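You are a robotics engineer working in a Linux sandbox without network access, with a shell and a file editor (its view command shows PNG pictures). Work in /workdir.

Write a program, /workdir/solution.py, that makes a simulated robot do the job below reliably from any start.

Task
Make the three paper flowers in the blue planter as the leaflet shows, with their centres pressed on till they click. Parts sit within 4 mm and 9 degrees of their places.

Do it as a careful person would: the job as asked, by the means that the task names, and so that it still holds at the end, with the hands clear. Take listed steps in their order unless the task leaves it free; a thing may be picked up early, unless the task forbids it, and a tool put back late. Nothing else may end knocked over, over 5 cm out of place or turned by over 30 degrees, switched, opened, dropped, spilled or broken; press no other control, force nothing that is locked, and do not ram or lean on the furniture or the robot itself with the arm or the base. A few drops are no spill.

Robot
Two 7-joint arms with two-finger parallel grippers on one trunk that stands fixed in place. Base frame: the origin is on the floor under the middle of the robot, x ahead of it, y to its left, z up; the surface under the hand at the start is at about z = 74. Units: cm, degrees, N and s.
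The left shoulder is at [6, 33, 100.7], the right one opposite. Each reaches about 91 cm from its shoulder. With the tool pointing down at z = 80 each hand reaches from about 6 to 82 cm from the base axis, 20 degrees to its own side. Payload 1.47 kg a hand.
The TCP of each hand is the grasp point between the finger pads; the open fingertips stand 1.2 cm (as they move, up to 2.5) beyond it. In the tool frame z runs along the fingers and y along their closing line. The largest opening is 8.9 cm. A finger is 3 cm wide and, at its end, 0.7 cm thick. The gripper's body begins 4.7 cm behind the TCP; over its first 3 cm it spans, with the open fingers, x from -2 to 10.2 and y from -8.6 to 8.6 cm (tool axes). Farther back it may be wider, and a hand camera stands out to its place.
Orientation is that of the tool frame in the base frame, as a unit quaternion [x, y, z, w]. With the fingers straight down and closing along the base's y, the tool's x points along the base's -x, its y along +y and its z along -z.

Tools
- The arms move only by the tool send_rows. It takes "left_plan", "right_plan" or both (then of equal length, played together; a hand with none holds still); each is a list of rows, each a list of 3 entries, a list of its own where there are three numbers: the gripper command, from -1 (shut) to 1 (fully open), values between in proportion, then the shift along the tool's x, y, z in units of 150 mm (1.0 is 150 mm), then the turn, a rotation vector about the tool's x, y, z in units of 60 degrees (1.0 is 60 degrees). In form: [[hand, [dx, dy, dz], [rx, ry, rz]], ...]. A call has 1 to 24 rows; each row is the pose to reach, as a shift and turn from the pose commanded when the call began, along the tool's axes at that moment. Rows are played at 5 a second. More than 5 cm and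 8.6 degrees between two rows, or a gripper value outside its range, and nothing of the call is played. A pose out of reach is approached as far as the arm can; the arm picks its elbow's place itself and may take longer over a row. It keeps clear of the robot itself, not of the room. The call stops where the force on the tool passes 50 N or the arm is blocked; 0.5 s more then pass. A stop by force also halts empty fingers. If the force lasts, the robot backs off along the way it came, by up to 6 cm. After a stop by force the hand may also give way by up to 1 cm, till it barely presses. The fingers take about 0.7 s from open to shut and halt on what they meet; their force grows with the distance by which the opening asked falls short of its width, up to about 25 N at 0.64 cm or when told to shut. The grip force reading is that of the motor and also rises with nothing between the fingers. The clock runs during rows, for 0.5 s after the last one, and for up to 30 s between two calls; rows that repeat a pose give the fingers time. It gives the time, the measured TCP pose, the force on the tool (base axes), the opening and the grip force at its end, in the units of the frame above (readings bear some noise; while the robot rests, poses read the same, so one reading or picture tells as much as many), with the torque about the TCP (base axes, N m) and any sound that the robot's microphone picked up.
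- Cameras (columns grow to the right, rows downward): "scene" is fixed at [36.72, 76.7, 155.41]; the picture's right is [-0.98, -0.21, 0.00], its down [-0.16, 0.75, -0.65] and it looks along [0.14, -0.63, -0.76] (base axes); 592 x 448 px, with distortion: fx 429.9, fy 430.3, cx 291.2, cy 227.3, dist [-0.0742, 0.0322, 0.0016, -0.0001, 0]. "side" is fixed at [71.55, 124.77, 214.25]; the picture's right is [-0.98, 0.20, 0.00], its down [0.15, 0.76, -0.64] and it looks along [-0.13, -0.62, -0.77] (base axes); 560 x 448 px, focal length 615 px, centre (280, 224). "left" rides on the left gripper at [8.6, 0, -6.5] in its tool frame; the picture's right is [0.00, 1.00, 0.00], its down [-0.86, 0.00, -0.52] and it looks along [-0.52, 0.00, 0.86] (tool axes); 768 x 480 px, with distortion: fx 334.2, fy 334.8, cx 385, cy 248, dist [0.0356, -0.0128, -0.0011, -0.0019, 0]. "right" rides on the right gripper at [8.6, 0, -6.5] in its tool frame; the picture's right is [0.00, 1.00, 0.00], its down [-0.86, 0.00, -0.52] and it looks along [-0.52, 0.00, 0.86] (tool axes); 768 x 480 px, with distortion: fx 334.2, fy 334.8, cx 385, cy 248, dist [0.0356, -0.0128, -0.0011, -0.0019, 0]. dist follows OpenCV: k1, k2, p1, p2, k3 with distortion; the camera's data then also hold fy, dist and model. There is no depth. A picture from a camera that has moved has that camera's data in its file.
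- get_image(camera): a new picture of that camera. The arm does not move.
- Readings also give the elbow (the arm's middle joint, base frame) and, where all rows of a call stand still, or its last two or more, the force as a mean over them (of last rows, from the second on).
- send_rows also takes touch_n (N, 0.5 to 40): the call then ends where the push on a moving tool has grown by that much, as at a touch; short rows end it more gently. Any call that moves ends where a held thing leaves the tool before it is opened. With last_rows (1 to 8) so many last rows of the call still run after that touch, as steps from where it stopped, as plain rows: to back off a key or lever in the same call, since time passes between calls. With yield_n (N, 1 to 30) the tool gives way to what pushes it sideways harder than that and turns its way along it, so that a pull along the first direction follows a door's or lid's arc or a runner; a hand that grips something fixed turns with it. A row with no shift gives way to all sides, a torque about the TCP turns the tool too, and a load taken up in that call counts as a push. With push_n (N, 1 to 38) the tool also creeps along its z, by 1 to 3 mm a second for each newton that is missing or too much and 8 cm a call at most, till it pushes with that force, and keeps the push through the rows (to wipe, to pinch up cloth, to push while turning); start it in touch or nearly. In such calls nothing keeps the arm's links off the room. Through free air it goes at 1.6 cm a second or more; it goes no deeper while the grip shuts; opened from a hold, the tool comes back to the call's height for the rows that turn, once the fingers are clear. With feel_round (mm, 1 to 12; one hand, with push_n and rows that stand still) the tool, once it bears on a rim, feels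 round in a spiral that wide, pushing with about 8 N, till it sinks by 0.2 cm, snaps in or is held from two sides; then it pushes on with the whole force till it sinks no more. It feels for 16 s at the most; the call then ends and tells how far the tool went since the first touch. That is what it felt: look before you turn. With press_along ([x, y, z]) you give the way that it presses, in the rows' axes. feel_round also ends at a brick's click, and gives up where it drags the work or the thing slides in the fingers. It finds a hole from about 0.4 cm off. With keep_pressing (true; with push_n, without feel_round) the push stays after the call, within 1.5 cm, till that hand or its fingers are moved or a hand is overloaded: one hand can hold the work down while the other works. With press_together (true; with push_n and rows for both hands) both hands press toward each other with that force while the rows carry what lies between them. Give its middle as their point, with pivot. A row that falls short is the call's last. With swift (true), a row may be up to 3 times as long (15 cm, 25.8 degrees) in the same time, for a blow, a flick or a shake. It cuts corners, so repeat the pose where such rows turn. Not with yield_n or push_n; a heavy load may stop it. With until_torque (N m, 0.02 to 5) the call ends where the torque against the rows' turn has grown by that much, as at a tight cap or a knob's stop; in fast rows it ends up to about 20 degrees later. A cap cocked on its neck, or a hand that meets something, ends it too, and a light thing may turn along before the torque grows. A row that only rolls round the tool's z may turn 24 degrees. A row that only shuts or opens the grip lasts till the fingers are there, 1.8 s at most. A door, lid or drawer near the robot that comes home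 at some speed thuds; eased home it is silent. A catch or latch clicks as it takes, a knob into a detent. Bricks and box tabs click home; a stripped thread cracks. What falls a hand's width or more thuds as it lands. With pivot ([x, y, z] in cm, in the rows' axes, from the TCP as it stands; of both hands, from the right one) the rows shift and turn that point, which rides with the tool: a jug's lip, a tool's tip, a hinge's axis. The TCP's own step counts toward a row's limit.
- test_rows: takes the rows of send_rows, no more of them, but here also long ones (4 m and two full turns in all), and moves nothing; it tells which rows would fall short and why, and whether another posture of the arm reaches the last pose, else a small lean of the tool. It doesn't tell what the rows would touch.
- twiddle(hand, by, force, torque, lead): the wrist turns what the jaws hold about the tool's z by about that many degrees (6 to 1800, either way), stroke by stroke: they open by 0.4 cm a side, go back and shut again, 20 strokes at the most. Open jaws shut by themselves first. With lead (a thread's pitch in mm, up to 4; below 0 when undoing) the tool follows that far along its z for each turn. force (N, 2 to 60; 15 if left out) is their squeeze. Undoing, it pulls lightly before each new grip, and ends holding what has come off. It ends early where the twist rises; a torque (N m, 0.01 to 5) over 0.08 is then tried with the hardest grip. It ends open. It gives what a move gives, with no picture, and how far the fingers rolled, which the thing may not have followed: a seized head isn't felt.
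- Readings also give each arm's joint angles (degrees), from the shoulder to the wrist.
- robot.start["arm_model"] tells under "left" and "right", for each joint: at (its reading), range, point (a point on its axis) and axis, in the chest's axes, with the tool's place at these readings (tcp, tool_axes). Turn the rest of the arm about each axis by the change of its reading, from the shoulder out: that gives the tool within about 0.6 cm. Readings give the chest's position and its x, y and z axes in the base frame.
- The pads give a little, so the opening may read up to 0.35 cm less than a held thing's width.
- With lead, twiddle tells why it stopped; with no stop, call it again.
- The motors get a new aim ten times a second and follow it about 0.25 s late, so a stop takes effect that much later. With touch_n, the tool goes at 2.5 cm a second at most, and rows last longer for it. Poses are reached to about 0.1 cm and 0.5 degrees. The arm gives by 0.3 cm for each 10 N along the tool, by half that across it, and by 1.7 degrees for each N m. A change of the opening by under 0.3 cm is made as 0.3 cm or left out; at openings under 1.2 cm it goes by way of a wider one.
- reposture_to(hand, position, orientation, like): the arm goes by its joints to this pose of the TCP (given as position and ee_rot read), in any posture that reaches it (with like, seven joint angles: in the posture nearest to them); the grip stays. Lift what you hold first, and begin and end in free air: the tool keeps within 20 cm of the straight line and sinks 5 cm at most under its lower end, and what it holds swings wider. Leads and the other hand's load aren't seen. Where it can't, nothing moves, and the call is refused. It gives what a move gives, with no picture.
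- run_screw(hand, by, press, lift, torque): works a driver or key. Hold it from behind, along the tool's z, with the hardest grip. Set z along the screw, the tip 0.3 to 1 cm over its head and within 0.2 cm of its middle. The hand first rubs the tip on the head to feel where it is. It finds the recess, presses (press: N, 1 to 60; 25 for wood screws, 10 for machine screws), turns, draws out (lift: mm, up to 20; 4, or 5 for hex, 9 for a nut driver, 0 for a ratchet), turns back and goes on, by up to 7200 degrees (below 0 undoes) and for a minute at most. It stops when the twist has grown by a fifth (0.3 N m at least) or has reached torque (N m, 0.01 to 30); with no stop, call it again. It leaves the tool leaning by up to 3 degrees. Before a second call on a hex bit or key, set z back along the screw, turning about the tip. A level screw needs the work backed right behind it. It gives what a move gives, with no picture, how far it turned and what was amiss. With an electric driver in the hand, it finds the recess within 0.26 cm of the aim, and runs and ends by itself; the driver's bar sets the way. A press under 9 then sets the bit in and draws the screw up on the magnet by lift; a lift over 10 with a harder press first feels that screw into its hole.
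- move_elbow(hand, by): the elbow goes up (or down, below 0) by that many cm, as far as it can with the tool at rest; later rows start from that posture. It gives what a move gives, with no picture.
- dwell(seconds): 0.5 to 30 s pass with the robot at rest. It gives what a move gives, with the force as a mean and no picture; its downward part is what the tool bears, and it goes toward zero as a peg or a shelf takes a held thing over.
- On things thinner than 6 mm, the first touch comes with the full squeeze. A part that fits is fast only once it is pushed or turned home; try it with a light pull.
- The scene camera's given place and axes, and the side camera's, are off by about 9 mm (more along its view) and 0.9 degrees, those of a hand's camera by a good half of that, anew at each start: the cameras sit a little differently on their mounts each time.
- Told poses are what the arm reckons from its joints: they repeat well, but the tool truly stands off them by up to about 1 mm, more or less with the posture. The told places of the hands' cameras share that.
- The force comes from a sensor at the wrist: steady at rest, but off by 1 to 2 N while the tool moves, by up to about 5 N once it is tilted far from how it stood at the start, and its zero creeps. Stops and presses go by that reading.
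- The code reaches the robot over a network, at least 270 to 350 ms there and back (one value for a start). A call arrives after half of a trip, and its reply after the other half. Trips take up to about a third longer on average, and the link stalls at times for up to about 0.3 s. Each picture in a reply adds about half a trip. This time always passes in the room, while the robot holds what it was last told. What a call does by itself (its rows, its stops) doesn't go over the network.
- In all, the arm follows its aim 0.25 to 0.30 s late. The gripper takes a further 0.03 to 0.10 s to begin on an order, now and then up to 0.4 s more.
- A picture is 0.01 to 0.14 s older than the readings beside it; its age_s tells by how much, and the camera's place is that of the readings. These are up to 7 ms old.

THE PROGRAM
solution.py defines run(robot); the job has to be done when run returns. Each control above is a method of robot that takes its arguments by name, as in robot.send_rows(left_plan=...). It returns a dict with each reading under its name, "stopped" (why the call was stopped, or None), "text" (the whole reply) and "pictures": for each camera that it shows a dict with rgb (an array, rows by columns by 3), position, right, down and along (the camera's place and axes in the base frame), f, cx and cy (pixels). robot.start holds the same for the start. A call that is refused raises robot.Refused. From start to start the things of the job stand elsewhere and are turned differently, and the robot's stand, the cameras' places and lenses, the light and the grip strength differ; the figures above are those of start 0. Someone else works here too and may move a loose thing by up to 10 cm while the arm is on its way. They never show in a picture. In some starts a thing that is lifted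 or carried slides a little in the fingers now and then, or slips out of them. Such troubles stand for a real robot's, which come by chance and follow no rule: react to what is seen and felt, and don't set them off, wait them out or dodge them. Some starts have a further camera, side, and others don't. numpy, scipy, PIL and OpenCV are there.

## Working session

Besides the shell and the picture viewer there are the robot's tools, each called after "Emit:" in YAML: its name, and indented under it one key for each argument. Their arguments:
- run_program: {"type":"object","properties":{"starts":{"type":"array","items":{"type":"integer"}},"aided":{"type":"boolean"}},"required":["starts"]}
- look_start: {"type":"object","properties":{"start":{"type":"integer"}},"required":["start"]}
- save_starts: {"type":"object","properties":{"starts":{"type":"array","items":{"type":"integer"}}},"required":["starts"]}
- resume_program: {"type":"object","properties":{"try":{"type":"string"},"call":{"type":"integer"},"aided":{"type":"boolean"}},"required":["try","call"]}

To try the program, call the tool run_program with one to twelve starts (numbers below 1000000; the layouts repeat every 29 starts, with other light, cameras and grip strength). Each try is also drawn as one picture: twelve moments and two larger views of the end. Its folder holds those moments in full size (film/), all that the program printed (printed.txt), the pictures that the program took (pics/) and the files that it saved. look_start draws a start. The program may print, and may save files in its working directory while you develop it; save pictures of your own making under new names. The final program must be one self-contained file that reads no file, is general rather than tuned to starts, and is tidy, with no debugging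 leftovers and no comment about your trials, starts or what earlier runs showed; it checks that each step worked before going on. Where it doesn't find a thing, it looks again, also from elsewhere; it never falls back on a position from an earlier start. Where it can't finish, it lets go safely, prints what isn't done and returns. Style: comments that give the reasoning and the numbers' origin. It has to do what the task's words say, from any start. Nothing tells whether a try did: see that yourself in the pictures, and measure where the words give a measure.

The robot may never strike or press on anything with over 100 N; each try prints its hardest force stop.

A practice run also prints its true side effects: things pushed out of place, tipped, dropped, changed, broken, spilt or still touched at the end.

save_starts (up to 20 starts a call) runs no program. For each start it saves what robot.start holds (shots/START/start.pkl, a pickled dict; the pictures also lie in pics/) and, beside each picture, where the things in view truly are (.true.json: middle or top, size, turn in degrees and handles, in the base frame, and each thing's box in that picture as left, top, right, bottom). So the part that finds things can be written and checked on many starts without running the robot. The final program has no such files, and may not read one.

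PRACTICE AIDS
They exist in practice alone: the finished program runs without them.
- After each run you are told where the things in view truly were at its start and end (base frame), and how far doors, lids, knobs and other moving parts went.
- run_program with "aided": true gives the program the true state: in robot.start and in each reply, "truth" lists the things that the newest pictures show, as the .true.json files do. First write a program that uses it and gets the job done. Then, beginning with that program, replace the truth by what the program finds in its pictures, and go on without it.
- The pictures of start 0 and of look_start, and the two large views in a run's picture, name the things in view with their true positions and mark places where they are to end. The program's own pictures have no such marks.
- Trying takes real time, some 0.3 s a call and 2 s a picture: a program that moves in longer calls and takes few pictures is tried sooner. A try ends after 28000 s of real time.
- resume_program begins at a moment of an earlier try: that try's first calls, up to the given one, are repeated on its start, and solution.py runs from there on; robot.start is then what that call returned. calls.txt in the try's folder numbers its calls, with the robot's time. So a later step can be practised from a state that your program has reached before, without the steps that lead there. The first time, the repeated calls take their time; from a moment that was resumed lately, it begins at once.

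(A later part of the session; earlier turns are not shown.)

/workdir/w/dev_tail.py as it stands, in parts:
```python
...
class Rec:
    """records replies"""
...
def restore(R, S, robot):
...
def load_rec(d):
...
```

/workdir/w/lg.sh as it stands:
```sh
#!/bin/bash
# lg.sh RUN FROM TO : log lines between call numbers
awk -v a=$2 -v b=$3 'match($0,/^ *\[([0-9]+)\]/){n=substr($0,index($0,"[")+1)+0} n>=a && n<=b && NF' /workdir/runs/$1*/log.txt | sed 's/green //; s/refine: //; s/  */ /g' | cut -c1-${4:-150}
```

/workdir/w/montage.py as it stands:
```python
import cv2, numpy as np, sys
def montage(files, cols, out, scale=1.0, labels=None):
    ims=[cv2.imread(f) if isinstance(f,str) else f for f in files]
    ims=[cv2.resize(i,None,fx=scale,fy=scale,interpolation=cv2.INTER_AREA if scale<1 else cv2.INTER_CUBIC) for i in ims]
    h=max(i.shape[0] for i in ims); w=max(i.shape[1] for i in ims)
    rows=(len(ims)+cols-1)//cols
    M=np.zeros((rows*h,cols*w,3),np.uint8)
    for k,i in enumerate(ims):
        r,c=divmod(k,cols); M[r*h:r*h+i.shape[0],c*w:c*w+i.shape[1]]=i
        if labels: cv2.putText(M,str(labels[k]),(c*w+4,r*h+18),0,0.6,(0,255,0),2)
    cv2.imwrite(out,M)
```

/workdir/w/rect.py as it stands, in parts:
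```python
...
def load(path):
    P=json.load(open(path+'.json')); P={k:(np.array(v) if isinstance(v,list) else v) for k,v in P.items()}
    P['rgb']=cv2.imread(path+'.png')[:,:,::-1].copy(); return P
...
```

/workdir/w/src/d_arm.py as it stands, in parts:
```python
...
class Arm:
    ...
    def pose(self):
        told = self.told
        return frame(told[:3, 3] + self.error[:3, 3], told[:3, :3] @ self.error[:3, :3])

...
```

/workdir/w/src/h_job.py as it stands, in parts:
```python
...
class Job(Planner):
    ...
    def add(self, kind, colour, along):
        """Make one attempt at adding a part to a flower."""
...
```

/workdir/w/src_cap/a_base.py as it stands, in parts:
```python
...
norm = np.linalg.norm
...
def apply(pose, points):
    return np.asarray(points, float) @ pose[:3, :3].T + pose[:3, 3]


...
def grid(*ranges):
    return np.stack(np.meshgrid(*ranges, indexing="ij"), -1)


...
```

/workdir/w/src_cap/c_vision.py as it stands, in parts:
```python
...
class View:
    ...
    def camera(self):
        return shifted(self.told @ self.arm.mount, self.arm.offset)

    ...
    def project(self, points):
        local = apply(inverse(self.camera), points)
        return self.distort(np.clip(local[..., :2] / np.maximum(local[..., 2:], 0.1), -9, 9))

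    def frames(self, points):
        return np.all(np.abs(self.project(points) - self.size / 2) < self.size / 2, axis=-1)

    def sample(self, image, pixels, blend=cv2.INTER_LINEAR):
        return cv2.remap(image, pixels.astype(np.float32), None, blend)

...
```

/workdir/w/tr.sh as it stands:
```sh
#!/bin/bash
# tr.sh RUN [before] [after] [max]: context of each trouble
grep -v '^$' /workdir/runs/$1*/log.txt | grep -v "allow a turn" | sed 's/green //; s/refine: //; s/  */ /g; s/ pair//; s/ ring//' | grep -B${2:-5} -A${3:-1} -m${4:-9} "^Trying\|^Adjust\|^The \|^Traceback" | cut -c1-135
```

Emit:
run_program:
  starts: [58,59,60,61,62,63,64,65,66,67,68,69]
  aided: true

```text
start 58: the program ran to its end; ended at 1875 s after 933 calls; force stops 0; side effects: none; picture: runs/049_start58/film.png
truly, at the start (base frame, cm): flower planter middle [56.9, 13.2, 76.3], turned -81.0 degrees; short stem middle [54.9, 33.5, 81.6], turned 90.0 degrees; leaf pair middle [50.1, -22.6, 75.4], turned -21.0 degrees; large petal ring middle [42.5, 37.4, 74.7], turned -169.0 degrees; small petal ring middle [62.4, -17.3, 75.4], turned -139.0 degrees; tall stem middle [76.1, 33.5, 83.6], turned 90.0 degrees; leaf pair middle [87.6, -16.7, 74.7], turned -79.0 degrees; large petal ring middle [76.1, 44.5, 75.5], turned 90.0 degrees; small petal ring middle [44.0, -10.3, 74.6], turned 27.0 degrees; short stem middle [65.5, 33.5, 81.6], turned 90.0 degrees; leaf pair middle [66.3, -33.4, 74.7], turned 154.0 degrees; large petal ring middle [57.7, 46.9, 75.5], turned -123.0 degrees; small petal ring middle [74.3, -12.4, 75.4], turned 33.0 degrees; flower centre middle [66.8, 7.4, 74.8], turned -154.0 degrees; flower centre middle [62.5, -6.5, 75.6], turned -31.0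 degrees; flower centre middle [71.0, -5.6, 75.6], turned 36.0 degrees
truly, at the end (base frame, cm): flower planter middle [56.9, 13.2, 76.3], turned -81.0 degrees; short stem middle [55.5, 21.9, 82.0], turned 71.0 degrees; leaf pair middle [55.6, 21.9, 81.2], turned -46.0 degrees; large petal ring middle [55.5, 21.9, 86.4], turned 99.0 degrees; small petal ring middle [55.5, 21.9, 87.5], turned 160.0 degrees; tall stem middle [56.9, 13.2, 84.0], turned 68.0 degrees; leaf pair middle [56.8, 13.2, 81.2], turned -46.0 degrees; large petal ring middle [56.9, 13.2, 90.4], turned 99.0 degrees; small petal ring middle [56.8, 13.2, 91.5], turned -21.0 degrees; short stem middle [58.2, 4.5, 82.0], turned 109.0 degrees; leaf pair middle [58.2, 4.4, 81.2], turned -46.0 degrees; large petal ring middle [58.2, 4.5, 86.4], turned 144.0 degrees; small petal ring middle [58.2, 4.5, 87.5], turned 99.0 degrees; flower centre middle [58.2, 4.5, 88.9], turned 38.0 degrees; flower centre middle [55.5, 21.9, 88.9], turned 4.0 degrees; flower centre middle [56.8, 13.2, 92.9], turned 37.0 degrees
Done: the three flowers are made.
calls 932 cpu 171

start 59: the program ran to its end; ended at 1500 s after 746 calls; force stops 0; side effects: none; picture: runs/049_start59/film.png
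truly, at the start (base frame, cm): flower planter middle [52.8, 9.5, 76.3], turned -82.0 degrees; short stem middle [49.9, 28.5, 81.6], turned 90.0 degrees; leaf pair middle [44.8, -37.8, 74.7], turned 164.0 degrees; large petal ring middle [43.8, 40.8, 75.0], turned 156.0 degrees; small petal ring middle [60.5, -20.5, 75.4], turned 90.0 degrees; tall stem middle [71.1, 28.5, 83.6], turned 90.0 degrees; leaf pair middle [60.8, -30.0, 75.5], turned 11.0 degrees; large petal ring middle [70.1, 35.2, 75.5], turned 13.0 degrees; small petal ring middle [38.3, -13.8, 74.6], turned -166.0 degrees; short stem middle [60.5, 28.5, 81.6], turned 90.0 degrees; leaf pair middle [73.6, -28.8, 75.5], turned -77.0 degrees; large petal ring middle [58.1, 41.5, 75.6], turned -178.0 degrees; small petal ring middle [70.5, -20.5, 75.4], turned 90.0 degrees; flower centre middle [49.2, -9.0, 75.6], turned 80.0 degrees; flower centre middle [61.8, 1.3, 74.8], turned -10.0 degrees; flower centre middle [68.0, -8.6, 75.6], turned 96.0 degrees
truly, at the end (base frame, cm): flower planter middle [52.9, 9.5, 76.3], turned -83.0 degrees; short stem middle [51.8, 18.2, 82.0], turned 87.0 degrees; leaf pair middle [51.7, 18.3, 81.2], turned 130.0 degrees; large petal ring middle [51.8, 18.2, 86.4], turned 98.0 degrees; small petal ring middle [51.8, 18.2, 87.5], turned 97.0 degrees; tall stem middle [52.9, 9.5, 84.0], turned 51.0 degrees; leaf pair middle [54.0, 0.7, 81.2], turned 131.0 degrees; large petal ring middle [52.8, 9.5, 90.4], turned 7.0 degrees; small petal ring middle [52.9, 9.5, 91.5], turned -83.0 degrees; short stem middle [54.0, 0.8, 82.0], turned 109.0 degrees; leaf pair middle [52.9, 9.4, 81.2], turned -46.0 degrees; large petal ring middle [54.0, 0.8, 86.4], turned 98.0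 degrees; small petal ring middle [54.0, 0.8, 87.5], turned 98.0 degrees; flower centre middle [51.8, 18.2, 88.9], turned 8.0 degrees; flower centre middle [54.0, 0.8, 88.9], turned -39.0 degrees; flower centre middle [52.9, 9.5, 92.9], turned 110.0 degrees
Adjusting green leaf pair [-0.04  0.06  6.13]
Done: the three flowers are made.
calls 746 cpu 150

start 60: the program ran to its end; ended at 1613 s after 774 calls; force stops 1, the hardest at 50 N; side effects: none; picture: runs/049_start60/film.png
truly, at the start (base frame, cm): flower planter middle [55.8, 11.6, 76.3], turned -86.0 degrees; short stem middle [54.9, 33.5, 81.6], turned 90.0 degrees; leaf pair middle [62.8, -25.5, 75.5], turned -54.0 degrees; large petal ring middle [42.7, 34.2, 74.7], turned 140.0 degrees; small petal ring middle [70.4, -10.3, 75.4], turned 161.0 degrees; tall stem middle [76.1, 33.5, 83.6], turned 90.0 degrees; leaf pair middle [68.1, -35.4, 74.7], turned -121.0 degrees; large petal ring middle [76.1, 44.5, 75.5], turned 90.0 degrees; small petal ring middle [57.0, -10.2, 75.4], turned -129.0 degrees; short stem middle [65.5, 33.5, 81.6], turned 90.0 degrees; leaf pair middle [77.9, -28.0, 75.2], turned -77.0 degrees; large petal ring middle [52.5, 46.8, 75.6], turned 137.0 degrees; small petal ring middle [78.9, -14.4, 75.4], turned -129.0 degrees; flower centre middle [62.5, -2.0, 75.2], turned 35.0 degrees; flower centre middle [63.6, 10.7, 74.8], turned -32.0 degrees; flower centre middle [70.6, 25.1, 74.8], turned -130.0 degrees
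truly, at the end (base frame, cm): flower planter middle [58.8, 11.1, 76.3], turned -84.0 degrees; short stem middle [57.9, 19.9, 82.0], turned 23.0 degrees; leaf pair middle [57.9, 19.9, 81.2], turned -50.0 degrees; large petal ring middle [57.9, 19.9, 86.4], turned 51.0 degrees; small petal ring middle [57.8, 19.9, 87.5], turned -86.0 degrees; tall stem middle [58.8, 11.1, 84.0], turned 52.0 degrees; leaf pair middle [59.7, 2.4, 81.2], turned -48.0 degrees; large petal ring middle [58.8, 11.1, 90.4], turned 50.0 degrees; small petal ring middle [58.8, 11.1, 91.5], turned -144.0 degrees; short stem middle [59.7, 2.4, 82.0], turned 47.0 degrees; leaf pair middle [58.8, 11.2, 81.2], turned 132.0 degrees; large petal ring middle [59.7, 2.4, 86.4], turned 51.0 degrees; small petal ring middle [59.7, 2.4, 87.5], turned -24.0 degrees; flower centre middle [57.9, 19.9, 89.0], turned -10.0 degrees; flower centre middle [63.1, 10.6, 74.8], turned -31.0 degrees; flower centre middle [59.8, 2.4, 89.0], turned -159.0 degrees
e is not where it was.
Trying again: no way to get at the yellow centre.
Trying again: no way to get at the yellow centre.
Trying again: no way to get at the yellow centre.
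Trying again: no way to get at the yellow centre.
Trying again: no way to get at the yellow centre.
Trying again: no way to get at the yellow centre.
Trying again: no way to get at the yellow centre.
cut short
calls 773 cpu 217

start 61: the program ran to its end; ended at 1577 s after 755 calls; force stops 0; side effects: none; picture: runs/049_start61/film.png
truly, at the start (base frame, cm): flower planter middle [53.5, 4.5, 76.3], turned -90.0 degrees; short stem middle [49.9, 23.5, 81.6], turned 90.0 degrees; leaf pair middle [44.4, -35.0, 75.0], turned 40.0 degrees; large petal ring middle [45.8, 32.5, 75.5], turned 123.0 degrees; small petal ring middle [56.3, -20.0, 75.4], turned -40.0 degrees; tall stem middle [71.1, 23.5, 83.6], turned 90.0 degrees; leaf pair middle [51.5, -44.2, 74.7], turned -24.0 degrees; large petal ring middle [71.1, 34.5, 75.5], turned 90.0 degrees; small petal ring middle [45.8, -26.7, 75.4], turned -13.0 degrees; short stem middle [60.5, 23.5, 81.6], turned 90.0 degrees; leaf pair middle [56.3, -35.6, 75.5], turned 179.0 degrees; large petal ring middle [60.5, 34.5, 75.5], turned 90.0 degrees; small petal ring middle [68.1, -24.8, 75.5], turned 147.0 degrees; flower centre middle [61.0, -9.4, 74.8], turned -20.0 degrees; flower centre middle [60.5, -1.1, 74.8], turned 42.0 degrees; flower centre middle [69.9, 7.6, 74.8], turned -130.0 degrees
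truly, at the end (base frame, cm): flower planter middle [53.5, 4.5, 76.3], turned -90.0 degrees; short stem middle [53.5, 13.3, 82.0], turned 81.0 degrees; leaf pair middle [53.5, 13.3, 81.2], turned 124.0 degrees; large petal ring middle [53.5, 13.3, 86.4], turned 45.0 degrees; small petal ring middle [53.5, 13.3, 87.5], turned -90.0 degrees; tall stem middle [53.5, 4.5, 84.0], turned 61.0 degrees; leaf pair middle [53.6, -4.3, 81.2], turned 126.0 degrees; large petal ring middle [53.5, 4.6, 90.4], turned 45.0 degrees; small petal ring middle [53.5, 4.6, 91.5], turned 32.0 degrees; short stem middle [53.6, -4.3, 82.0], turned 103.0 degrees; leaf pair middle [53.4, 4.5, 81.2], turned 126.0 degrees; large petal ring middle [53.5, -4.3, 86.4], turned 1.0 degrees; small petal ring middle [53.5, -4.3, 87.5], turned -90.0 degrees; flower centre middle [53.6, -4.3, 88.9], turned -13.0 degrees; flower centre middle [53.5, 13.3, 88.9], turned 164.0 degrees; flower centre middle [53.5, 4.5, 92.9], turned -102.0 degrees
Aside yellow centre [60.41 -1.05 75.24]
Done: the three flowers are made.
calls 752 cpu 157

start 62: the program ran to its end; ended at 1817 s after 944 calls; force stops 0; side effects: none; picture: runs/049_start62/film.png
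truly, at the start (base frame, cm): flower planter middle [54.7, 2.9, 76.3], turned -88.0 degrees; short stem middle [49.9, 23.5, 81.6], turned 90.0 degrees; leaf pair middle [54.6, -38.9, 74.9], turned 92.0 degrees; large petal ring middle [46.6, 32.4, 75.5], turned -135.0 degrees; small petal ring middle [58.0, -25.1, 75.5], turned 3.0 degrees; tall stem middle [71.1, 23.5, 83.6], turned 90.0 degrees; leaf pair middle [64.9, -33.9, 75.5], turned 172.0 degrees; large petal ring middle [71.1, 34.5, 75.5], turned 90.0 degrees; small petal ring middle [40.0, -28.3, 74.6], turned -65.0 degrees; short stem middle [60.5, 23.5, 81.6], turned 90.0 degrees; leaf pair middle [86.4, -29.2, 74.7], turned 130.0 degrees; large petal ring middle [60.5, 34.5, 75.5], turned 90.0 degrees; small petal ring middle [67.5, -24.4, 75.4], turned -97.0 degrees; flower centre middle [62.7, -0.8, 74.8], turned 100.0 degrees; flower centre middle [61.3, -9.9, 74.8], turned -143.0 degrees; flower centre middle [67.0, 14.0, 74.8], turned 134.0 degrees
truly, at the end (base frame, cm): flower planter middle [54.7, 2.9, 76.3], turned -88.0 degrees; short stem middle [54.4, 11.7, 82.0], turned 87.0 degrees; leaf pair middle [54.5, 11.7, 81.2], turned -53.0 degrees; large petal ring middle [54.4, 11.7, 86.4], turned 137.0 degrees; small petal ring middle [54.4, 11.7, 87.5], turned -28.0 degrees; tall stem middle [54.7, 2.9, 84.0], turned 64.0 degrees; leaf pair middle [54.9, -5.8, 81.2], turned -52.0 degrees; large petal ring middle [54.7, 3.0, 90.4], turned 47.0 degrees; small petal ring middle [54.7, 2.9, 91.5], turned -27.0 degrees; short stem middle [55.0, -5.9, 82.0], turned 101.0 degrees; leaf pair middle [54.7, 3.0, 81.2], turned 127.0 degrees; large petal ring middle [55.0, -5.9, 86.4], turned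 3.0 degrees; small petal ring middle [55.0, -5.8, 87.5], turned -87.0 degrees; flower centre middle [54.4, 11.7, 88.9], turned 163.0 degrees; flower centre middle [55.0, -5.9, 88.9], turned -112.0 degrees; flower centre middle [54.7, 2.9, 92.9], turned -176.0 degrees
Aside yellow centre [62.71 -0.67 74.98]
Done: the three flowers are made.
calls 943 cpu 176

start 63: the program ran to its end; ended at 1386 s after 714 calls; force stops 0; side effects: none; picture: runs/049_start63/film.png
truly, at the start (base frame, cm): flower planter middle [57.0, -3.3, 76.3], turned -96.0 degrees; short stem middle [49.9, 18.5, 81.6], turned 90.0 degrees; leaf pair middle [54.7, -39.2, 75.5], turned -156.0 degrees; large petal ring middle [40.1, 28.7, 74.7], turned -93.0 degrees; small petal ring middle [57.6, -31.2, 75.4], turned 86.0 degrees; tall stem middle [71.1, 18.5, 83.6], turned 90.0 degrees; leaf pair middle [66.9, -46.9, 74.7], turned -35.0 degrees; large petal ring middle [71.1, 29.5, 75.5], turned 90.0 degrees; small petal ring middle [47.1, -27.7, 75.4], turned 108.0 degrees; short stem middle [60.5, 18.5, 81.6], turned 90.0 degrees; leaf pair middle [82.6, -32.1, 74.7], turned -36.0 degrees; large petal ring middle [52.0, 32.0, 75.5], turned -63.0 degrees; small petal ring middle [69.0, -28.0, 75.4], turned -171.0 degrees; flower centre middle [49.9, -13.3, 74.8], turned 168.0 degrees; flower centre middle [46.7, -8.3, 74.8], turned -21.0 degrees; flower centre middle [63.6, -20.1, 75.6], turned -70.0 degrees
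truly, at the end (base frame, cm): flower planter middle [57.0, -3.3, 76.3], turned -96.0 degrees; short stem middle [56.1, -12.1, 82.0], turned 92.0 degrees; leaf pair middle [56.1, -12.0, 81.2], turned -61.0 degrees; large petal ring middle [56.1, -12.1, 86.4], turned -139.0 degrees; small petal ring middle [56.1, -12.1, 87.5], turned 145.0 degrees; tall stem middle [57.0, -3.3, 84.0], turned 72.0 degrees; leaf pair middle [57.9, 5.5, 81.2], turned -62.0 degrees; large petal ring middle [57.0, -3.4, 90.4], turned 85.0 degrees; small petal ring middle [57.0, -3.4, 91.5], turned 145.0 degrees; short stem middle [57.9, 5.5, 82.0], turned 95.0 degrees; leaf pair middle [57.0, -3.2, 81.2], turned -60.0 degrees; large petal ring middle [57.9, 5.6, 86.4], turned -96.0 degrees; small petal ring middle [58.0, 5.5, 87.5], turned 84.0 degrees; flower centre middle [56.1, -12.1, 88.9], turned 69.0 degrees; flower centre middle [57.9, 5.5, 88.9], turned -38.0 degrees; flower centre middle [57.0, -3.3, 92.9], turned -95.0 degrees
Aside yellow centre [ 49.94 -13.43  74.82]
Not done: the green tall stem of the middle flower is out of place.
calls 713 cpu 135

start 64: the program ran to its end; ended at 1620 s after 785 calls; force stops 0; side effects: none; picture: runs/049_start64/film.png
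truly, at the start (base frame, cm): flower planter middle [61.3, 13.0, 76.3], turned -87.0 degrees; short stem middle [53.5, 32.9, 81.6], turned 92.0 degrees; leaf pair middle [58.9, -30.1, 74.7], turned -88.0 degrees; large petal ring middle [48.1, 40.9, 75.3], turned -55.0 degrees; small petal ring middle [68.4, -17.9, 75.4], turned -94.0 degrees; tall stem middle [74.7, 33.6, 83.6], turned 92.0 degrees; leaf pair middle [67.2, -31.6, 74.7], turned -127.0 degrees; large petal ring middle [73.8, 41.5, 75.6], turned 163.0 degrees; small petal ring middle [52.5, -13.6, 75.4], turned -78.0 degrees; short stem middle [64.1, 33.3, 81.6], turned 92.0 degrees; leaf pair middle [89.3, -22.8, 74.7], turned 93.0 degrees; large petal ring middle [60.1, 41.2, 75.5], turned 172.0 degrees; small petal ring middle [75.9, -20.7, 75.5], turned -2.0 degrees; flower centre middle [59.6, -7.0, 75.6], turned -30.0 degrees; flower centre middle [46.8, -4.8, 74.8], turned 2.0 degrees; flower centre middle [74.5, 1.9, 74.8], turned -23.0 degrees
truly, at the end (base frame, cm): flower planter middle [61.3, 13.0, 76.3], turned -87.0 degrees; short stem middle [60.8, 21.8, 82.0], turned 84.0 degrees; leaf pair middle [60.9, 21.8, 81.2], turned -52.0 degrees; large petal ring middle [60.8, 21.9, 86.4], turned -177.0 degrees; small petal ring middle [60.8, 21.9, 87.5], turned -86.0 degrees; tall stem middle [61.3, 13.0, 84.0], turned 84.0 degrees; leaf pair middle [61.9, 4.2, 81.2], turned -50.0 degrees; large petal ring middle [61.3, 13.0, 90.4], turned 139.0 degrees; small petal ring middle [61.3, 13.0, 91.5], turned -26.0 degrees; short stem middle [61.9, 4.2, 82.0], turned 49.0 degrees; leaf pair middle [61.3, 13.0, 81.2], turned 131.0 degrees; large petal ring middle [61.9, 4.2, 86.4], turned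 138.0 degrees; small petal ring middle [61.9, 4.2, 87.5], turned -26.0 degrees; flower centre middle [61.9, 4.2, 88.9], turned 62.0 degrees; flower centre middle [60.8, 21.8, 88.9], turned 91.0 degrees; flower centre middle [61.3, 13.0, 92.9], turned -51.0 degrees
Adjusting green leaf pair [-0.05  0.1  -6.1 ]
Trying again: the yellow centre is no longer where it was.
Trying again: the yellow centre is no longer where it was.
Done: the three flowers are made.
calls 785 cpu 137

start 65: the program ran to its end; ended at 2098 s after 1048 calls; force stops 0; side effects: none; picture: runs/049_start65/film.png
truly, at the start (base frame, cm): flower planter middle [57.3, 13.0, 76.3], turned -92.0 degrees; short stem middle [54.9, 33.5, 81.6], turned 90.0 degrees; leaf pair middle [48.8, -28.8, 74.8], turned -125.0 degrees; large petal ring middle [50.6, 45.6, 75.5], turned -23.0 degrees; small petal ring middle [59.6, -14.9, 75.4], turned 170.0 degrees; tall stem middle [76.1, 33.5, 83.6], turned 90.0 degrees; leaf pair middle [60.9, -32.0, 74.7], turned 148.0 degrees; large petal ring middle [76.1, 44.5, 75.5], turned 90.0 degrees; small petal ring middle [39.3, -13.6, 74.6], turned -173.0 degrees; short stem middle [65.5, 33.5, 81.6], turned 90.0 degrees; leaf pair middle [72.0, -32.8, 74.7], turned -174.0 degrees; large petal ring middle [65.5, 44.5, 75.5], turned 90.0 degrees; small petal ring middle [80.0, -12.8, 75.4], turned -65.0 degrees; flower centre middle [65.4, 9.8, 74.8], turned -130.0 degrees; flower centre middle [65.2, 0.2, 74.8], turned -14.0 degrees; flower centre middle [72.5, 12.0, 74.8], turned -171.0 degrees
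truly, at the end (base frame, cm): flower planter middle [57.3, 13.0, 76.3], turned -92.0 degrees; short stem middle [57.0, 4.2, 82.0], turned 151.0 degrees; leaf pair middle [57.0, 4.1, 81.2], turned -56.0 degrees; large petal ring middle [57.0, 4.1, 86.4], turned -2.0 degrees; small petal ring middle [57.0, 4.2, 87.5], turned -152.0 degrees; tall stem middle [57.3, 13.0, 84.0], turned 78.0 degrees; leaf pair middle [57.6, 21.7, 81.2], turned 123.0 degrees; large petal ring middle [57.2, 13.0, 90.4], turned 44.0 degrees; small petal ring middle [57.2, 13.0, 91.5], turned -91.0 degrees; short stem middle [57.6, 21.8, 82.0], turned 19.0 degrees; leaf pair middle [57.4, 13.0, 81.2], turned 123.0 degrees; large petal ring middle [57.6, 21.8, 86.4], turned 43.0 degrees; small petal ring middle [57.6, 21.8, 87.5], turned -92.0 degrees; flower centre middle [57.6, 21.8, 88.9], turned -90.0 degrees; flower centre middle [57.0, 4.2, 88.9], turned -26.0 degrees; flower centre middle [57.3, 13.0, 92.9], turned -116.0 degrees
Trying again: the left arm was stopped: stopped (left hand): the held thing
The green short stem slipped from the fingers.
Done: the three flowers are made.
calls 1046 cpu 181

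start 66: the program ran to its end; ended at 1549 s after 744 calls; force stops 0; side effects: none; picture: runs/049_start66/film.png
truly, at the start (base frame, cm): flower planter middle [58.9, -3.6, 76.3], turned -88.0 degrees; short stem middle [54.9, 18.5, 81.6], turned 90.0 degrees; leaf pair middle [51.0, -49.2, 74.7], turned -97.0 degrees; large petal ring middle [54.9, 29.5, 75.5], turned 90.0 degrees; small petal ring middle [61.2, -26.2, 75.4], turned 66.0 degrees; tall stem middle [76.1, 18.5, 83.6], turned 90.0 degrees; leaf pair middle [71.8, -37.4, 75.5], turned 174.0 degrees; large petal ring middle [76.1, 29.5, 75.5], turned 90.0 degrees; small petal ring middle [43.7, -24.9, 74.6], turned 45.0 degrees; short stem middle [65.5, 18.5, 81.6], turned 90.0 degrees; leaf pair middle [67.6, -48.3, 74.7], turned 39.0 degrees; large petal ring middle [65.5, 29.5, 75.5], turned 90.0 degrees; small petal ring middle [79.8, -31.2, 75.4], turned -23.0 degrees; flower centre middle [62.3, -18.8, 75.6], turned 96.0 degrees; flower centre middle [67.5, -7.1, 74.8], turned 134.0 degrees; flower centre middle [69.1, -12.8, 74.8], turned -29.0 degrees
truly, at the end (base frame, cm): flower planter middle [58.9, -3.6, 76.3], turned -88.0 degrees; short stem middle [58.6, 5.3, 82.0], turned 100.0 degrees; leaf pair middle [58.5, 5.3, 81.2], turned -53.0 degrees; large petal ring middle [58.5, 5.3, 86.4], turned 3.0 degrees; small petal ring middle [58.6, 5.3, 87.5], turned -27.0 degrees; tall stem middle [58.9, -3.6, 84.0], turned 56.0 degrees; leaf pair middle [58.9, -3.6, 81.2], turned 128.0 degrees; large petal ring middle [58.9, -3.5, 90.4], turned 47.0 degrees; small petal ring middle [58.9, -3.5, 91.5], turned 92.0 degrees; short stem middle [59.3, -12.3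, 82.0], turned 84.0 degrees; leaf pair middle [59.2, -12.3, 81.2], turned 129.0 degrees; large petal ring middle [59.3, -12.3, 86.4], turned 3.0 degrees; small petal ring middle [59.2, -12.3, 87.5], turned -28.0 degrees; flower centre middle [59.3, -12.3, 88.9], turned 106.0 degrees; flower centre middle [58.6, 5.3, 88.9], turned -150.0 degrees; flower centre middle [58.9, -3.6, 92.9], turned -116.0 degrees
Aside yellow centre [67.57 -7.19 74.92]
Trying again: the green leaf pair is no longer where it was.
Done: the three flowers are made.
calls 744 cpu 140

start 67: the program ran to its end; ended at 1479 s after 759 calls; force stops 0; side effects: none; picture: runs/049_start67/film.png
truly, at the start (base frame, cm): flower planter middle [49.9, 8.4, 76.3], turned -67.0 degrees; short stem middle [49.9, 28.5, 81.6], turned 90.0 degrees; leaf pair middle [42.2, -38.3, 74.7], turned -37.0 degrees; large petal ring middle [46.2, 36.5, 75.5], turned 54.0 degrees; small petal ring middle [60.5, -20.5, 75.4], turned 90.0 degrees; tall stem middle [71.1, 28.5, 83.6], turned 90.0 degrees; leaf pair middle [52.8, -37.8, 74.7], turned -87.0 degrees; large petal ring middle [70.5, 34.9, 75.5], turned 172.0 degrees; small petal ring middle [46.5, -21.1, 75.4], turned -108.0 degrees; short stem middle [60.5, 28.5, 81.6], turned 90.0 degrees; leaf pair middle [66.1, -39.1, 74.7], turned 12.0 degrees; large petal ring middle [60.5, 39.5, 75.5], turned 90.0 degrees; small petal ring middle [73.4, -25.2, 75.4], turned 65.0 degrees; flower centre middle [61.3, -11.9, 75.6], turned -65.0 degrees; flower centre middle [63.0, -0.3, 74.8], turned 22.0 degrees; flower centre middle [70.8, -8.4, 75.6], turned 87.0 degrees
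truly, at the end (base frame, cm): flower planter middle [49.9, 8.4, 76.3], turned -67.0 degrees; short stem middle [46.4, 16.5, 82.0], turned 83.0 degrees; leaf pair middle [46.4, 16.5, 81.2], turned -32.0 degrees; large petal ring middle [46.4, 16.5, 86.4], turned -22.0 degrees; small petal ring middle [46.4, 16.5, 87.5], turned 53.0 degrees; tall stem middle [49.9, 8.4, 84.0], turned 42.0 degrees; leaf pair middle [53.2, 0.4, 81.2], turned 149.0 degrees; large petal ring middle [49.9, 8.5, 90.4], turned -157.0 degrees; small petal ring middle [49.9, 8.4, 91.5], turned -66.0 degrees; short stem middle [53.3, 0.3, 82.0], turned 104.0 degrees; leaf pair middle [49.9, 8.4, 81.2], turned 148.0 degrees; large petal ring middle [53.3, 0.3, 86.4], turned 23.0 degrees; small petal ring middle [53.3, 0.3, 87.5], turned 174.0 degrees; flower centre middle [46.4, 16.5, 88.9], turned -143.0 degrees; flower centre middle [53.3, 0.3, 88.9], turned 12.0 degrees; flower centre middle [49.9, 8.4, 92.9], turned 60.0 degrees
Trying again: the orange small ring is no longer where it was.
Trying again: the orange small ring is no longer where it was.
Done: the three flowers are made.
calls 758 cpu 141

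start 68: the program ran to its end; ended at 1461 s after 721 calls; force stops 0; side effects: none; picture: runs/049_start68/film.png
truly, at the start (base frame, cm): flower planter middle [50.5, 6.8, 76.3], turned -99.0 degrees; short stem middle [49.9, 28.5, 81.6], turned 90.0 degrees; leaf pair middle [84.0, -28.7, 74.7], turned 12.0 degrees; large petal ring middle [37.1, 32.0, 74.7], turned -157.0 degrees; small petal ring middle [56.5, -19.4, 75.4], turned -11.0 degrees; tall stem middle [71.1, 28.5, 83.6], turned 90.0 degrees; leaf pair middle [59.1, -29.0, 75.5], turned 126.0 degrees; large petal ring middle [71.1, 39.5, 75.5], turned 90.0 degrees; small petal ring middle [39.2, -18.7, 74.6], turned -40.0 degrees; short stem middle [60.5, 28.5, 81.6], turned 90.0 degrees; leaf pair middle [49.0, -37.3, 74.7], turned -155.0 degrees; large petal ring middle [60.5, 39.5, 75.5], turned 90.0 degrees; small petal ring middle [70.2, -14.5, 75.4], turned 31.0 degrees; flower centre middle [58.8, 0.0, 74.8], turned 125.0 degrees; flower centre middle [58.5, -8.5, 75.6], turned 134.0 degrees; flower centre middle [72.1, 6.0, 74.8], turned -172.0 degrees
truly, at the end (base frame, cm): flower planter middle [50.5, 6.8, 76.3], turned -99.0 degrees; short stem middle [49.2, -1.9, 82.0], turned 88.0 degrees; leaf pair middle [50.5, 6.8, 81.2], turned -63.0 degrees; large petal ring middle [49.2, -1.9, 86.4], turned 37.0 degrees; small petal ring middle [49.2, -1.9, 87.5], turned 22.0 degrees; tall stem middle [50.5, 6.8, 84.0], turned 91.0 degrees; leaf pair middle [51.9, 15.5, 81.2], turned 116.0 degrees; large petal ring middle [50.5, 6.7, 90.4], turned 36.0 degrees; small petal ring middle [50.5, 6.7, 91.5], turned -39.0 degrees; short stem middle [51.8, 15.5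, 82.0], turned 30.0 degrees; leaf pair middle [49.2, -1.8, 81.2], turned -64.0 degrees; large petal ring middle [51.8, 15.5, 86.4], turned 36.0 degrees; small petal ring middle [51.8, 15.5, 87.5], turned 142.0 degrees; flower centre middle [51.8, 15.5, 88.9], turned 51.0 degrees; flower centre middle [49.2, -1.9, 88.9], turned 136.0 degrees; flower centre middle [50.5, 6.8, 92.9], turned 67.0 degrees
Done: the three flowers are made.
calls 719 cpu 146

start 69: the program ran to its end; ended at 1575 s after 792 calls; force stops 0; side effects: none; picture: runs/049_start69/film.png
truly, at the start (base frame, cm): flower planter middle [60.6, -7.0, 76.3], turned -94.0 degrees; short stem middle [54.9, 13.5, 81.6], turned 90.0 degrees; leaf pair middle [63.1, -53.8, 74.7], turned -109.0 degrees; large petal ring middle [41.8, 18.7, 74.7], turned 50.0 degrees; small petal ring middle [65.5, -32.2, 75.4], turned -53.0 degrees; tall stem middle [76.1, 13.5, 83.6], turned 90.0 degrees; leaf pair middle [53.4, -47.9, 75.1], turned 36.0 degrees; large petal ring middle [76.0, 21.2, 75.5], turned 163.0 degrees; small petal ring middle [56.0, -32.9, 75.4], turned -172.0 degrees; short stem middle [65.5, 13.5, 81.6], turned 90.0 degrees; leaf pair middle [77.6, -46.1, 75.5], turned 72.0 degrees; large petal ring middle [61.2, 23.8, 75.5], turned -161.0 degrees; small petal ring middle [77.8, -36.8, 75.4], turned -62.0 degrees; flower centre middle [60.4, -23.1, 75.6], turned -122.0 degrees; flower centre middle [52.2, -13.0, 74.8], turned -152.0 degrees; flower centre middle [77.3, -20.3, 74.8], turned -40.0 degrees
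truly, at the end (base frame, cm): flower planter middle [60.5, -7.0, 76.3], turned -94.0 degrees; short stem middle [59.9, -15.8, 82.0], turned 94.0 degrees; leaf pair middle [61.2, 1.8, 81.2], turned -61.0 degrees; large petal ring middle [59.9, -15.8, 86.4], turned -4.0 degrees; small petal ring middle [59.9, -15.8, 87.5], turned -34.0 degrees; tall stem middle [60.6, -7.0, 84.0], turned 70.0 degrees; leaf pair middle [59.8, -15.8, 81.2], turned -59.0 degrees; large petal ring middle [60.6, -6.9, 90.4], turned 131.0 degrees; small petal ring middle [60.5, -7.0, 91.5], turned 148.0 degrees; short stem middle [61.2, 1.8, 82.0], turned 71.0 degrees; leaf pair middle [60.5, -7.0, 81.2], turned 123.0 degrees; large petal ring middle [61.3, 1.8, 86.4], turned -140.0 degrees; small petal ring middle [61.2, 1.8, 87.5], turned 25.0 degrees; flower centre middle [61.2, 1.8, 88.9], turned 95.0 degrees; flower centre middle [59.9, -15.8, 88.9], turned -118.0 degrees; flower centre middle [60.6, -7.0, 92.9], turned -87.0 degrees
Trying again: the left arm was stopped: stopped in row 5 (left hand): the h
The green leaf pair slipped from the fingers.
Trying again: the green leaf pair is no longer where it was.
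Done: the three flowers are made.
calls 791 cpu 171
```

```bash
cd /workdir/w; python score.py 049; ./tr.sh 049_start60 8 2 3; grep -n "STOP" ../runs/049_start60/log.txt | cut -c1-200
```

```text
049_start58 DONE  leaf 0.13/0 large 0.08/0 small 0.10/1 flower 0.10 | calls 932 F 3 retry 0 slip 0 leant 0 adj 0 pecks 17 lay 2
049_start59 DONE  leaf 0.14/2 large 0.10/1 small 0.04/1 flower 0.04 | calls 746 F 4 retry 0 slip 0 leant 0 adj 1 pecks 19 lay 1
049_start60 fail  leaf 0.10/1 large 0.06/1 small 0.09/2 flower 4.33 | calls 773 F 7 retry 11 slip 0 leant 0 adj 0 pecks 14 lay 2
049_start61 DONE  leaf 0.10/1 large 0.10/1 small 0.10/2 flower 0.10 | calls 752 F 3 retry 0 slip 0 leant 0 adj 0 pecks 22 lay 2
049_start62 DONE  leaf 0.14/1 large 0.10/1 small 0.09/1 flower 0.01 | calls 943 F 4 retry 0 slip 0 leant 0 adj 0 pecks 17 lay 4
049_start63 fail  leaf 0.10/1 large 0.15/2 small 0.10/1 flower 0.05 | calls 713 F 3 retry 0 slip 0 leant 0 adj 0 pecks 15 lay 1
049_start64 DONE  leaf 0.14/3 large 0.14/1 small 0.14/1 flower 0.14 | calls 785 F 3 retry 2 slip 0 leant 0 adj 1 pecks 17 lay 1
049_start65 DONE  leaf 0.11/1 large 0.11/1 small 0.10/1 flower 0.01 | calls 1046 F 3 retry 1 slip 1 leant 0 adj 0 pecks 32 lay 2
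049_start66 DONE  leaf 0.14/2 large 0.14/1 small 0.11/1 flower 0.13 | calls 744 F 3 retry 1 slip 0 leant 0 adj 0 pecks 18 lay 1
049_start67 DONE  leaf 0.17/1 large 0.10/0 small 0.06/1 flower 0.06 | calls 758 F 3 retry 2 slip 0 leant 0 adj 0 pecks 25 lay 0
049_start68 DONE  leaf 0.12/1 large 0.10/1 small 0.10/1 flower 0.08 | calls 719 F 4 retry 0 slip 0 leant 0 adj 0 pecks 15 lay 1
049_start69 DONE  leaf 0.09/2 large 0.19/1 small 0.09/2 flower 0.10 | calls 791 F 4 retry 2 slip 1 leant 0 adj 0 pecks 18 lay 1
Aside yellow centre [63.66 10.78 74.81]
[94] choose: yellow centre [64. 11.] cost 10.5 left (180, -8) False
[99] 2v yellow centre [63.79 10.75 74.3 ] y13 t0 mf 0.18 | err [0.19 0.05 0.3 ] yaw 0 tilt 0
[99] 2v yellow centre [63.11 10.93 74.78] y75 t90 mf 0.17 | err [ 0.29 0.02 -0.02] yaw 0 tilt 0
[99] make_out: True yellow centre [63.11 10.93 74.78] y75 t90 mf 0.17 | err [ 0.29 0.02 -0.02] yaw 0 tilt 0
[99] choose: yellow centre [64. 11.] cost 14.2 left (165, 15) False
[106] 1v yellow centre [63.3 10.87 74.78] y75 t90 mf 0.02 | err [ 0.47 -0.04 -0.01] yaw 0 tilt 0
 [110] STOP send_rows stopped in row 1 (left hand): the force on the tool passed its limit at 50 N (the readings are from after the sto
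Trying again: the fingers did not get hold of the yellow centre.
[112] choose: short stem [55. 34.] cost 4.0 left (210, -30) True
[149] 7v blue planter [58.76 11.31 73.91] y-84 t0 mf 0.03 | err [-0.03 0.2 -0.04] yaw -0 tilt 0
[149] 7v blue planter [58.78 11.3 73.91] y-84 t0 mf 0.03 | err [-0.02 0.2 -0.04] yaw 0 tilt 0
The planter has been moved.
[149] follow_planter: True pale blue planter [58.78 11.3 74. ] y-84 t0 mf 1.00 | err [-0.02 0.2 0.05] yaw 0 tilt 0
Trying again: the hole is not where it was.
Aside yellow centre [64.05 10.66 74.79]
[149] choose: yellow centre [64. 11.] cost 22.3 left (180, 15) False
42:   [110] STOP send_rows stopped in row 1 (left hand): the force on the tool passed its limit at 50 N (the readings are from after the stop); the commanded pose is now the mea
```

```bash
cd /workdir/w; grep "tall stem" ../runs/049_start63/log.txt | sed 's/  */ /g' | cut -c1-150
```

```text
 green tall stem [71.32 18.38 74.85] y1 t0 mf 0.07 | err [ 0.23 -0.07 0.05] yaw 0 tilt 0
[153] choose: green tall stem [71. 18.] cost 3.5 left (150, -30) True
[167] refine: 2v green tall stem [71.34 18.52 74.77] y2 t0 mf 0.02 | err [ 0.25 0.06 -0.03] yaw 0 tilt 0
[167] choose: green tall stem [71. 19.] cost 3.5 left (150, -30) True
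[169] refine: 1v green tall stem [71.33 18.56 74.77] y2 t0 mf 0.00 | err [ 0.24 0.06 -0.03] yaw 0 tilt 0
[175] refine: 1v green tall stem [71.41 18.58 80.67] y3 t0 mf 0.00 | err [0.29 0. 0.07] yaw 0 tilt 0
[177] refine: 1v green tall stem [57.25 -3.26 83.19] y-16 t0 mf 0.00 | err [ 0.29 -0.07 -0.01] yaw 0 tilt 0
[179] refine: 1v green tall stem [57.3 -3.3 79.51] y-16 t0 mf 0.00 | err [ 0.27 -0.07 0.01] yaw 0 tilt 0
[191] refine: 2v green tall stem [57.23 -3.24 75.23] y-21 t0 mf 0.02 | err [ 0.24 -0.03 0.03] yaw 0 tilt 0
[191] inspect: green tall stem errors [0.03 0.28 0. ] clock 387.6 cpu 45
[277] refine: 2v green tall stem [57.02 -3.4 75.25] y-21 t0 mf 0.00 | err [-0.01 -0.2 0.05] yaw 0 tilt 0
[277] inspect: green tall stem errors [0.05 0.07 0. ] clock 572.8 cpu 70
[386] refine: 2v green tall stem [56.76 -3.8 75.29] y-24 t3 mf 0.03 | err [ 0.05 -0.24 0.09] yaw 0 tilt 0
Not done: the green tall stem of the middle flower is out of place.
```

```bash
cd /workdir/w; ./lg.sh 049_start60 70 215 165 | grep -v "^ [a-z]* [a-z]* [a-z]* \[" | head -70; python - <<'EOF'
import pickle
R=pickle.load(open('/workdir/runs/049_start60/rec.pkl','rb'))
last=None
for i,(n,kw,r) in enumerate(R['log'][:200]):
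    T=r.get('truth') or []
    p=[(u['centre'],u['yaw']) for u in T if u['name']=='flower planter']
    c=[(u['centre'],u['tilt']) for u in T if u['name']=='flower centre' and abs(u['centre'][1]-10.7)<3]
    if p and c and (p,c)!=last: print(i+1,n,p,c); last=(p,c)
EOF
```

```text
[75] 2v yellow centre [62.47 -2. 74.44] y-7 t0 mf 0.03 | err [-0.03 0. 0.04] yaw 0 tilt 28
[75] 2v yellow centre [62.47 -2. 74.43] y-3 t0 mf 0.03 | err [-0.03 0. 0.03] yaw 0 tilt 28
[75] make_out: True yellow centre [62.47 -2. 74.43] y-3 t0 mf 0.03 | err [-0.03 0. 0.03] yaw 0 tilt 28
[75] choose: yellow centre [62. -2.] cost 10.9 left (150, -25) False
[77] 1v yellow centre [62.5 -2.07 74.43] y-3 t0 mf 0.04 | err [ 0. -0.06 0.03] yaw 0 tilt 28
[81] take: gap 1.97 above plan 0.38 F [1.4 3.4 5.7]
[84] 1v yellow centre [62.77 -1.76 77.38] y-3 t0 mf 0.12 | err [ 0.07 0.03 -0.02] yaw 0 tilt 20
[84] check_hold: waist [-1.26 0.1 2.43] lean -25.2 roll -0.0 gap 1.97
[94] 2v yellow centre [38.04 0.02 74.05] y-61 t1 mf 0.01 | err [0.04 0.13 0.05] yaw 0 tilt 0
[94] 2v yellow centre [38.04 0.02 74.06] y-59 t0 mf 0.01 | err [0.04 0.12 0.06] yaw 0 tilt 0
[94] make_out: True yellow centre [38.04 0.02 74.06] y-59 t0 mf 0.01 | err [0.04 0.12 0.06] yaw 0 tilt 0
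[94] lay_down: done
Aside yellow centre [63.66 10.78 74.81]
[94] choose: yellow centre [64. 11.] cost 10.5 left (180, -8) False
[99] 2v yellow centre [63.79 10.75 74.3 ] y13 t0 mf 0.18 | err [0.19 0.05 0.3 ] yaw 0 tilt 0
[99] 2v yellow centre [63.11 10.93 74.78] y75 t90 mf 0.17 | err [ 0.29 0.02 -0.02] yaw 0 tilt 0
[99] make_out: True yellow centre [63.11 10.93 74.78] y75 t90 mf 0.17 | err [ 0.29 0.02 -0.02] yaw 0 tilt 0
[99] choose: yellow centre [64. 11.] cost 14.2 left (165, 15) False
[106] 1v yellow centre [63.3 10.87 74.78] y75 t90 mf 0.02 | err [ 0.47 -0.04 -0.01] yaw 0 tilt 0
 [110] STOP send_rows stopped in row 1 (left hand): the force on the tool passed its limit at 50 N (the readings are from after the stop); the commanded pose is now 
Trying again: the fingers did not get hold of the yellow centre.
[112] choose: short stem [55. 34.] cost 4.0 left (210, -30) True
[149] 7v blue planter [58.76 11.31 73.91] y-84 t0 mf 0.03 | err [-0.03 0.2 -0.04] yaw -0 tilt 0
[149] 7v blue planter [58.78 11.3 73.91] y-84 t0 mf 0.03 | err [-0.02 0.2 -0.04] yaw 0 tilt 0
The planter has been moved.
[149] follow_planter: True pale blue planter [58.78 11.3 74. ] y-84 t0 mf 1.00 | err [-0.02 0.2 0.05] yaw 0 tilt 0
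Trying again: the hole is not where it was.
Aside yellow centre [64.05 10.66 74.79]
[149] choose: yellow centre [64. 11.] cost 22.3 left (180, 15) False
[154] 2v yellow centre [62.53 10.74 74.64] y90 t90 mf 0.07 | err [ 0.23 0.13 -0.16] yaw 0 tilt 0
[154] 2v yellow centre [63.15 10.72 74.1 ] y112 t0 mf 0.04 | err [0.05 0.12 0.1 ] yaw 0 tilt 0
[154] make_out: True yellow centre [63.15 10.72 74.1 ] y112 t0 mf 0.04 | err [0.05 0.12 0.1 ] yaw 0 tilt 0
Trying again: no way to take hold of the yellow centre.
[154] choose: short stem [55. 34.] cost 4.0 left (210, -30) True
[189] 7v blue planter [58.77 11.3 73.9 ] y-84 t0 mf 0.02 | err [-0.02 0.2 -0.05] yaw -0 tilt 0
[189] 7v blue planter [58.78 11.3 73.9 ] y-84 t0 mf 0.02 | err [-0.02 0.2 -0.05] yaw -0 tilt 0
[189] follow_planter: False pale blue planter [58.78 11.3 74. ] y-84 t0 mf 1.00 | err [-0.02 0.2 0.05] yaw 0 tilt 0
Trying again: the hole is not where it was.
[189] choose: short stem [55. 34.] cost 4.0 left (210, -30) True
[193] find_way_in: entry [57.88 20.02 78.7 ] less hole [ 0.02 -0.04] axis [0. 0. 1.]
[201] 2v short stem [54.9 33.66 74.87] y3 t0 mf 0.00 | err [-0.01 0.15 0.07] yaw 0 tilt 0
[201] choose: short stem [55. 34.] cost 3.9 left (210, -30) True
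[203] 1v short stem [54.89 33.67 74.87] y3 t0 mf 0.00 | err [-0.02 0.15 0.07] yaw 0 tilt 0
[207] take: gap 1.08 above plan -0.01 F [0.3 0.4 0.7]
[209] 1v short stem [54.92 33.63 80.66] y4 t0 mf 0.00 | err [-0.01 0.1 0.06] yaw 0 tilt 0
[209] check_hold: waist [-0. 0.01 0.57] lean -29.5 roll -0.1 gap 1.08
[211] 1v short stem [57.79 20. 83.19] y-66 t0 mf 0.00 | err [-0.08 0.15 -0.01] yaw 0 tilt 0
[211] check_hold: waist [-0.03 0.02 0.58] lean -29.9 roll 0.1 gap 1.08
[213] 1v short stem [57.94 20. 79.47] y-63 t0 mf 0.00 | err [0.02 0.1 0.07] yaw 0 tilt 0
[213] check_hold: waist [-0.01 0.02 0.58] lean -29.8 roll 0.1 gap 1.08
1 reposture_to [([55.8, 11.6, 76.3], -86.0)] [([63.6, 10.7, 74.8], 0)]
96 reposture_to [([58.8, 11.1, 76.3], -84.0)] [([63.6, 10.7, 74.8], 0)]
110 send_rows [([58.8, 11.1, 76.3], -84.0)] [([63.1, 10.6, 74.8], 0)]
```

```bash
cd /workdir/w; cat rp.py; cat > t_pl.py <<'EOF'
import sys; from rp import *
import rp
PTS = grid(np.linspace(-11.6, 11.6, 30), np.linspace(-2.3, 2.3, 7), [0.4, 4.4]).reshape(-1, 3)
for run in sys.argv[1:]:
    R = load_rec(run); seen = set(); rows = []
    for S in R['snaps']:
        if S['what'] != 'refine' or len(S['views']) > 2 or not S['things'] or S['n'] in seen or S['n'] < 45: continue
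        seen.add(S['n']); b, t, views = restore(R, S, Rec(None, 0, R['start']))
        T = next(([u for u in r.get('truth') or [] if u['name'] == 'flower planter'] for n, k, r in R['log'][S['n'] - 1::-1] if any(u['name'] == 'flower planter' for u in r.get('truth') or [])))[0]
        off = norm(b.planter.pose[:2, 3] - T['centre'][:2])
        for v in views:
            P = apply(b.planter.pose, PTS); w = int(v.sample(v.bare, v.project(P)[None], cv2.INTER_NEAREST).sum())
            rows.append((off > 1, w, int(v.frames(P).sum()), v.n, round(off, 1), round(norm(v.camera[:3, 3] - b.planter.middle))))
        for n, k, r in R['log'][:S['n']]:
            for p in (r.get('pictures') or {}).values(): p.pop('rgb', None)
    print(run, len(rows), 'still:', sorted([r[1:] for r in rows if not r[0]])[::-1][:3], 'moved:', [r[1:4] for r in rows if r[0]][:6])
EOF
python t_pl.py 049_start60 049_start61 049_start63 049_start64 049_start65 049_start69
```

```text
# offline replay: python rp.py RUN [upto] ; leaves JOB, ROBOT
import sys; sys.path.insert(0,"/workdir/w")
exec(''.join(open(f).read() for f in sorted(__import__('glob').glob('/workdir/w/src/*.py')))+open('/workdir/w/dev_tail.py').read())
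from montage import montage
def show(p,pose,z=3):
    im=np.exp(p.tones+p.view.arm.table_colour)[...,:3]; g=im[...,2]; im=np.stack([im[...,1]*g,g,im[...,0]*g],-1)-4
    im=255*(np.clip(im,0,255)/255)**0.7*(0.45+0.55*p.weight[...,None])
    im=cv2.resize(im.astype(np.uint8),None,fx=z,fy=z,interpolation=cv2.INTER_CUBIC)
    for a,c in((p.seen,(255,255,0)),(p.draw(pose),(0,0,255))):
        m=(cv2.resize(a,None,fx=z,fy=z,interpolation=cv2.INTER_LINEAR)>0.5).astype(np.uint8)
        cv2.drawContours(im,cv2.findContours(m,cv2.RETR_LIST,cv2.CHAIN_APPROX_NONE)[0],-1,c,1)
    return im
def state(d,n,what='refine',k=0):
    global ROBOT
    R=load_rec(d) if isinstance(d,str) else d; S=[S for S in R['snaps'] if S['n']==n and S['what']==what][k]; ROBOT=Rec(None,n,R['start']); SURVEYED[0]=True
    return (*restore(R,S,ROBOT),S['more'])
def calls(d,a,b):
    R=load_rec(d)
    for i,(n,kw,r) in [(i,x) for i,x in enumerate(R['log'],1+R.get('n0',0)) if a<=i<=b]:
        h=kw.get('hand') or kw.get('camera') or ('left' if 'left_plan' in kw else 'right')
        o={k:(np.round(v,1).tolist() if not isinstance(v,str) else v) for k,v in kw.items() if not k.endswith('_plan') and k!='hand'}
        if isinstance(r,str): print(i,n,h,o,'REFUSED',r[:300])
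        elif n=='get_image': print(i,n,os.path.basename(r['pictures'][h]['file']))
        else: print(i,n,h,len(kw.get(h+'_plan',[])),{k:v for k,v in o.items() if k not in('position','orientation')},r[h+'_position'],'J',np.round(r[h+'_joint angles']).astype(int).tolist(),'F',r[h+'_force'],'gap',r[h+'_finger_gap'],(r['stopped'] or '')[:18],r.get('heard',''))
def room_pic(job,f):
    im=np.full((400,800,3),255,np.uint8); P=lambda p:(int(400-p[1]*5),int(400-(p[0]-25)*5))
    for p in job.room[np.argsort(job.room[:,2])]:
        h=min(1,(p[2]-74)/30); cv2.circle(im,P(p),4,(int(255*(1-h)),180-int(180*h),int(255*h)),-1)
    for t in job.things:
        for p in t.cloud: cv2.circle(im,P(p),1,(0,120,0),-1)
    cv2.imwrite(f,im); return im
def fits(run,ns,f='a.png',z=3,redo=True):
    R=load_rec(run); ims=[]
    for n in ns:
        job,t,v,m=state(R,n)
        if redo: job.refine(t,v,m['spread'],m['joint'])
        ims+=[show(p,t.pose,z) for p in job.patches(t,v)]
    H=max(i.shape[0] for i in ims); W=max(i.shape[1] for i in ims); c=min(4,len(ims)); ims+= [ims[0]*0]*(-len(ims)%c)
    ims=[np.pad(i,((0,H-i.shape[0]),(0,W-i.shape[1]),(0,0))) for i in ims]
    cv2.imwrite(f,np.vstack([np.hstack(ims[i:i+c]) for i in range(0,len(ims),c)]))Traceback (most recent call last):
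  File "/workdir/w/t_pl.py", line 8, in <module>
    seen.add(S['n']); b, t, views = restore(R, S, Rec(None, 0, R['start']))
                                    ~~~~~~~^^^^^^^^^^^^^^^^^^^^^^^^^^^^^^^^
  File "<string>", line 1992, in restore
  File "<string>", line 904, in __init__
  File "<string>", line 583, in __init__
  File "<string>", line 2004, in _vi
NameError: name 'ROBOT' is not defined
```

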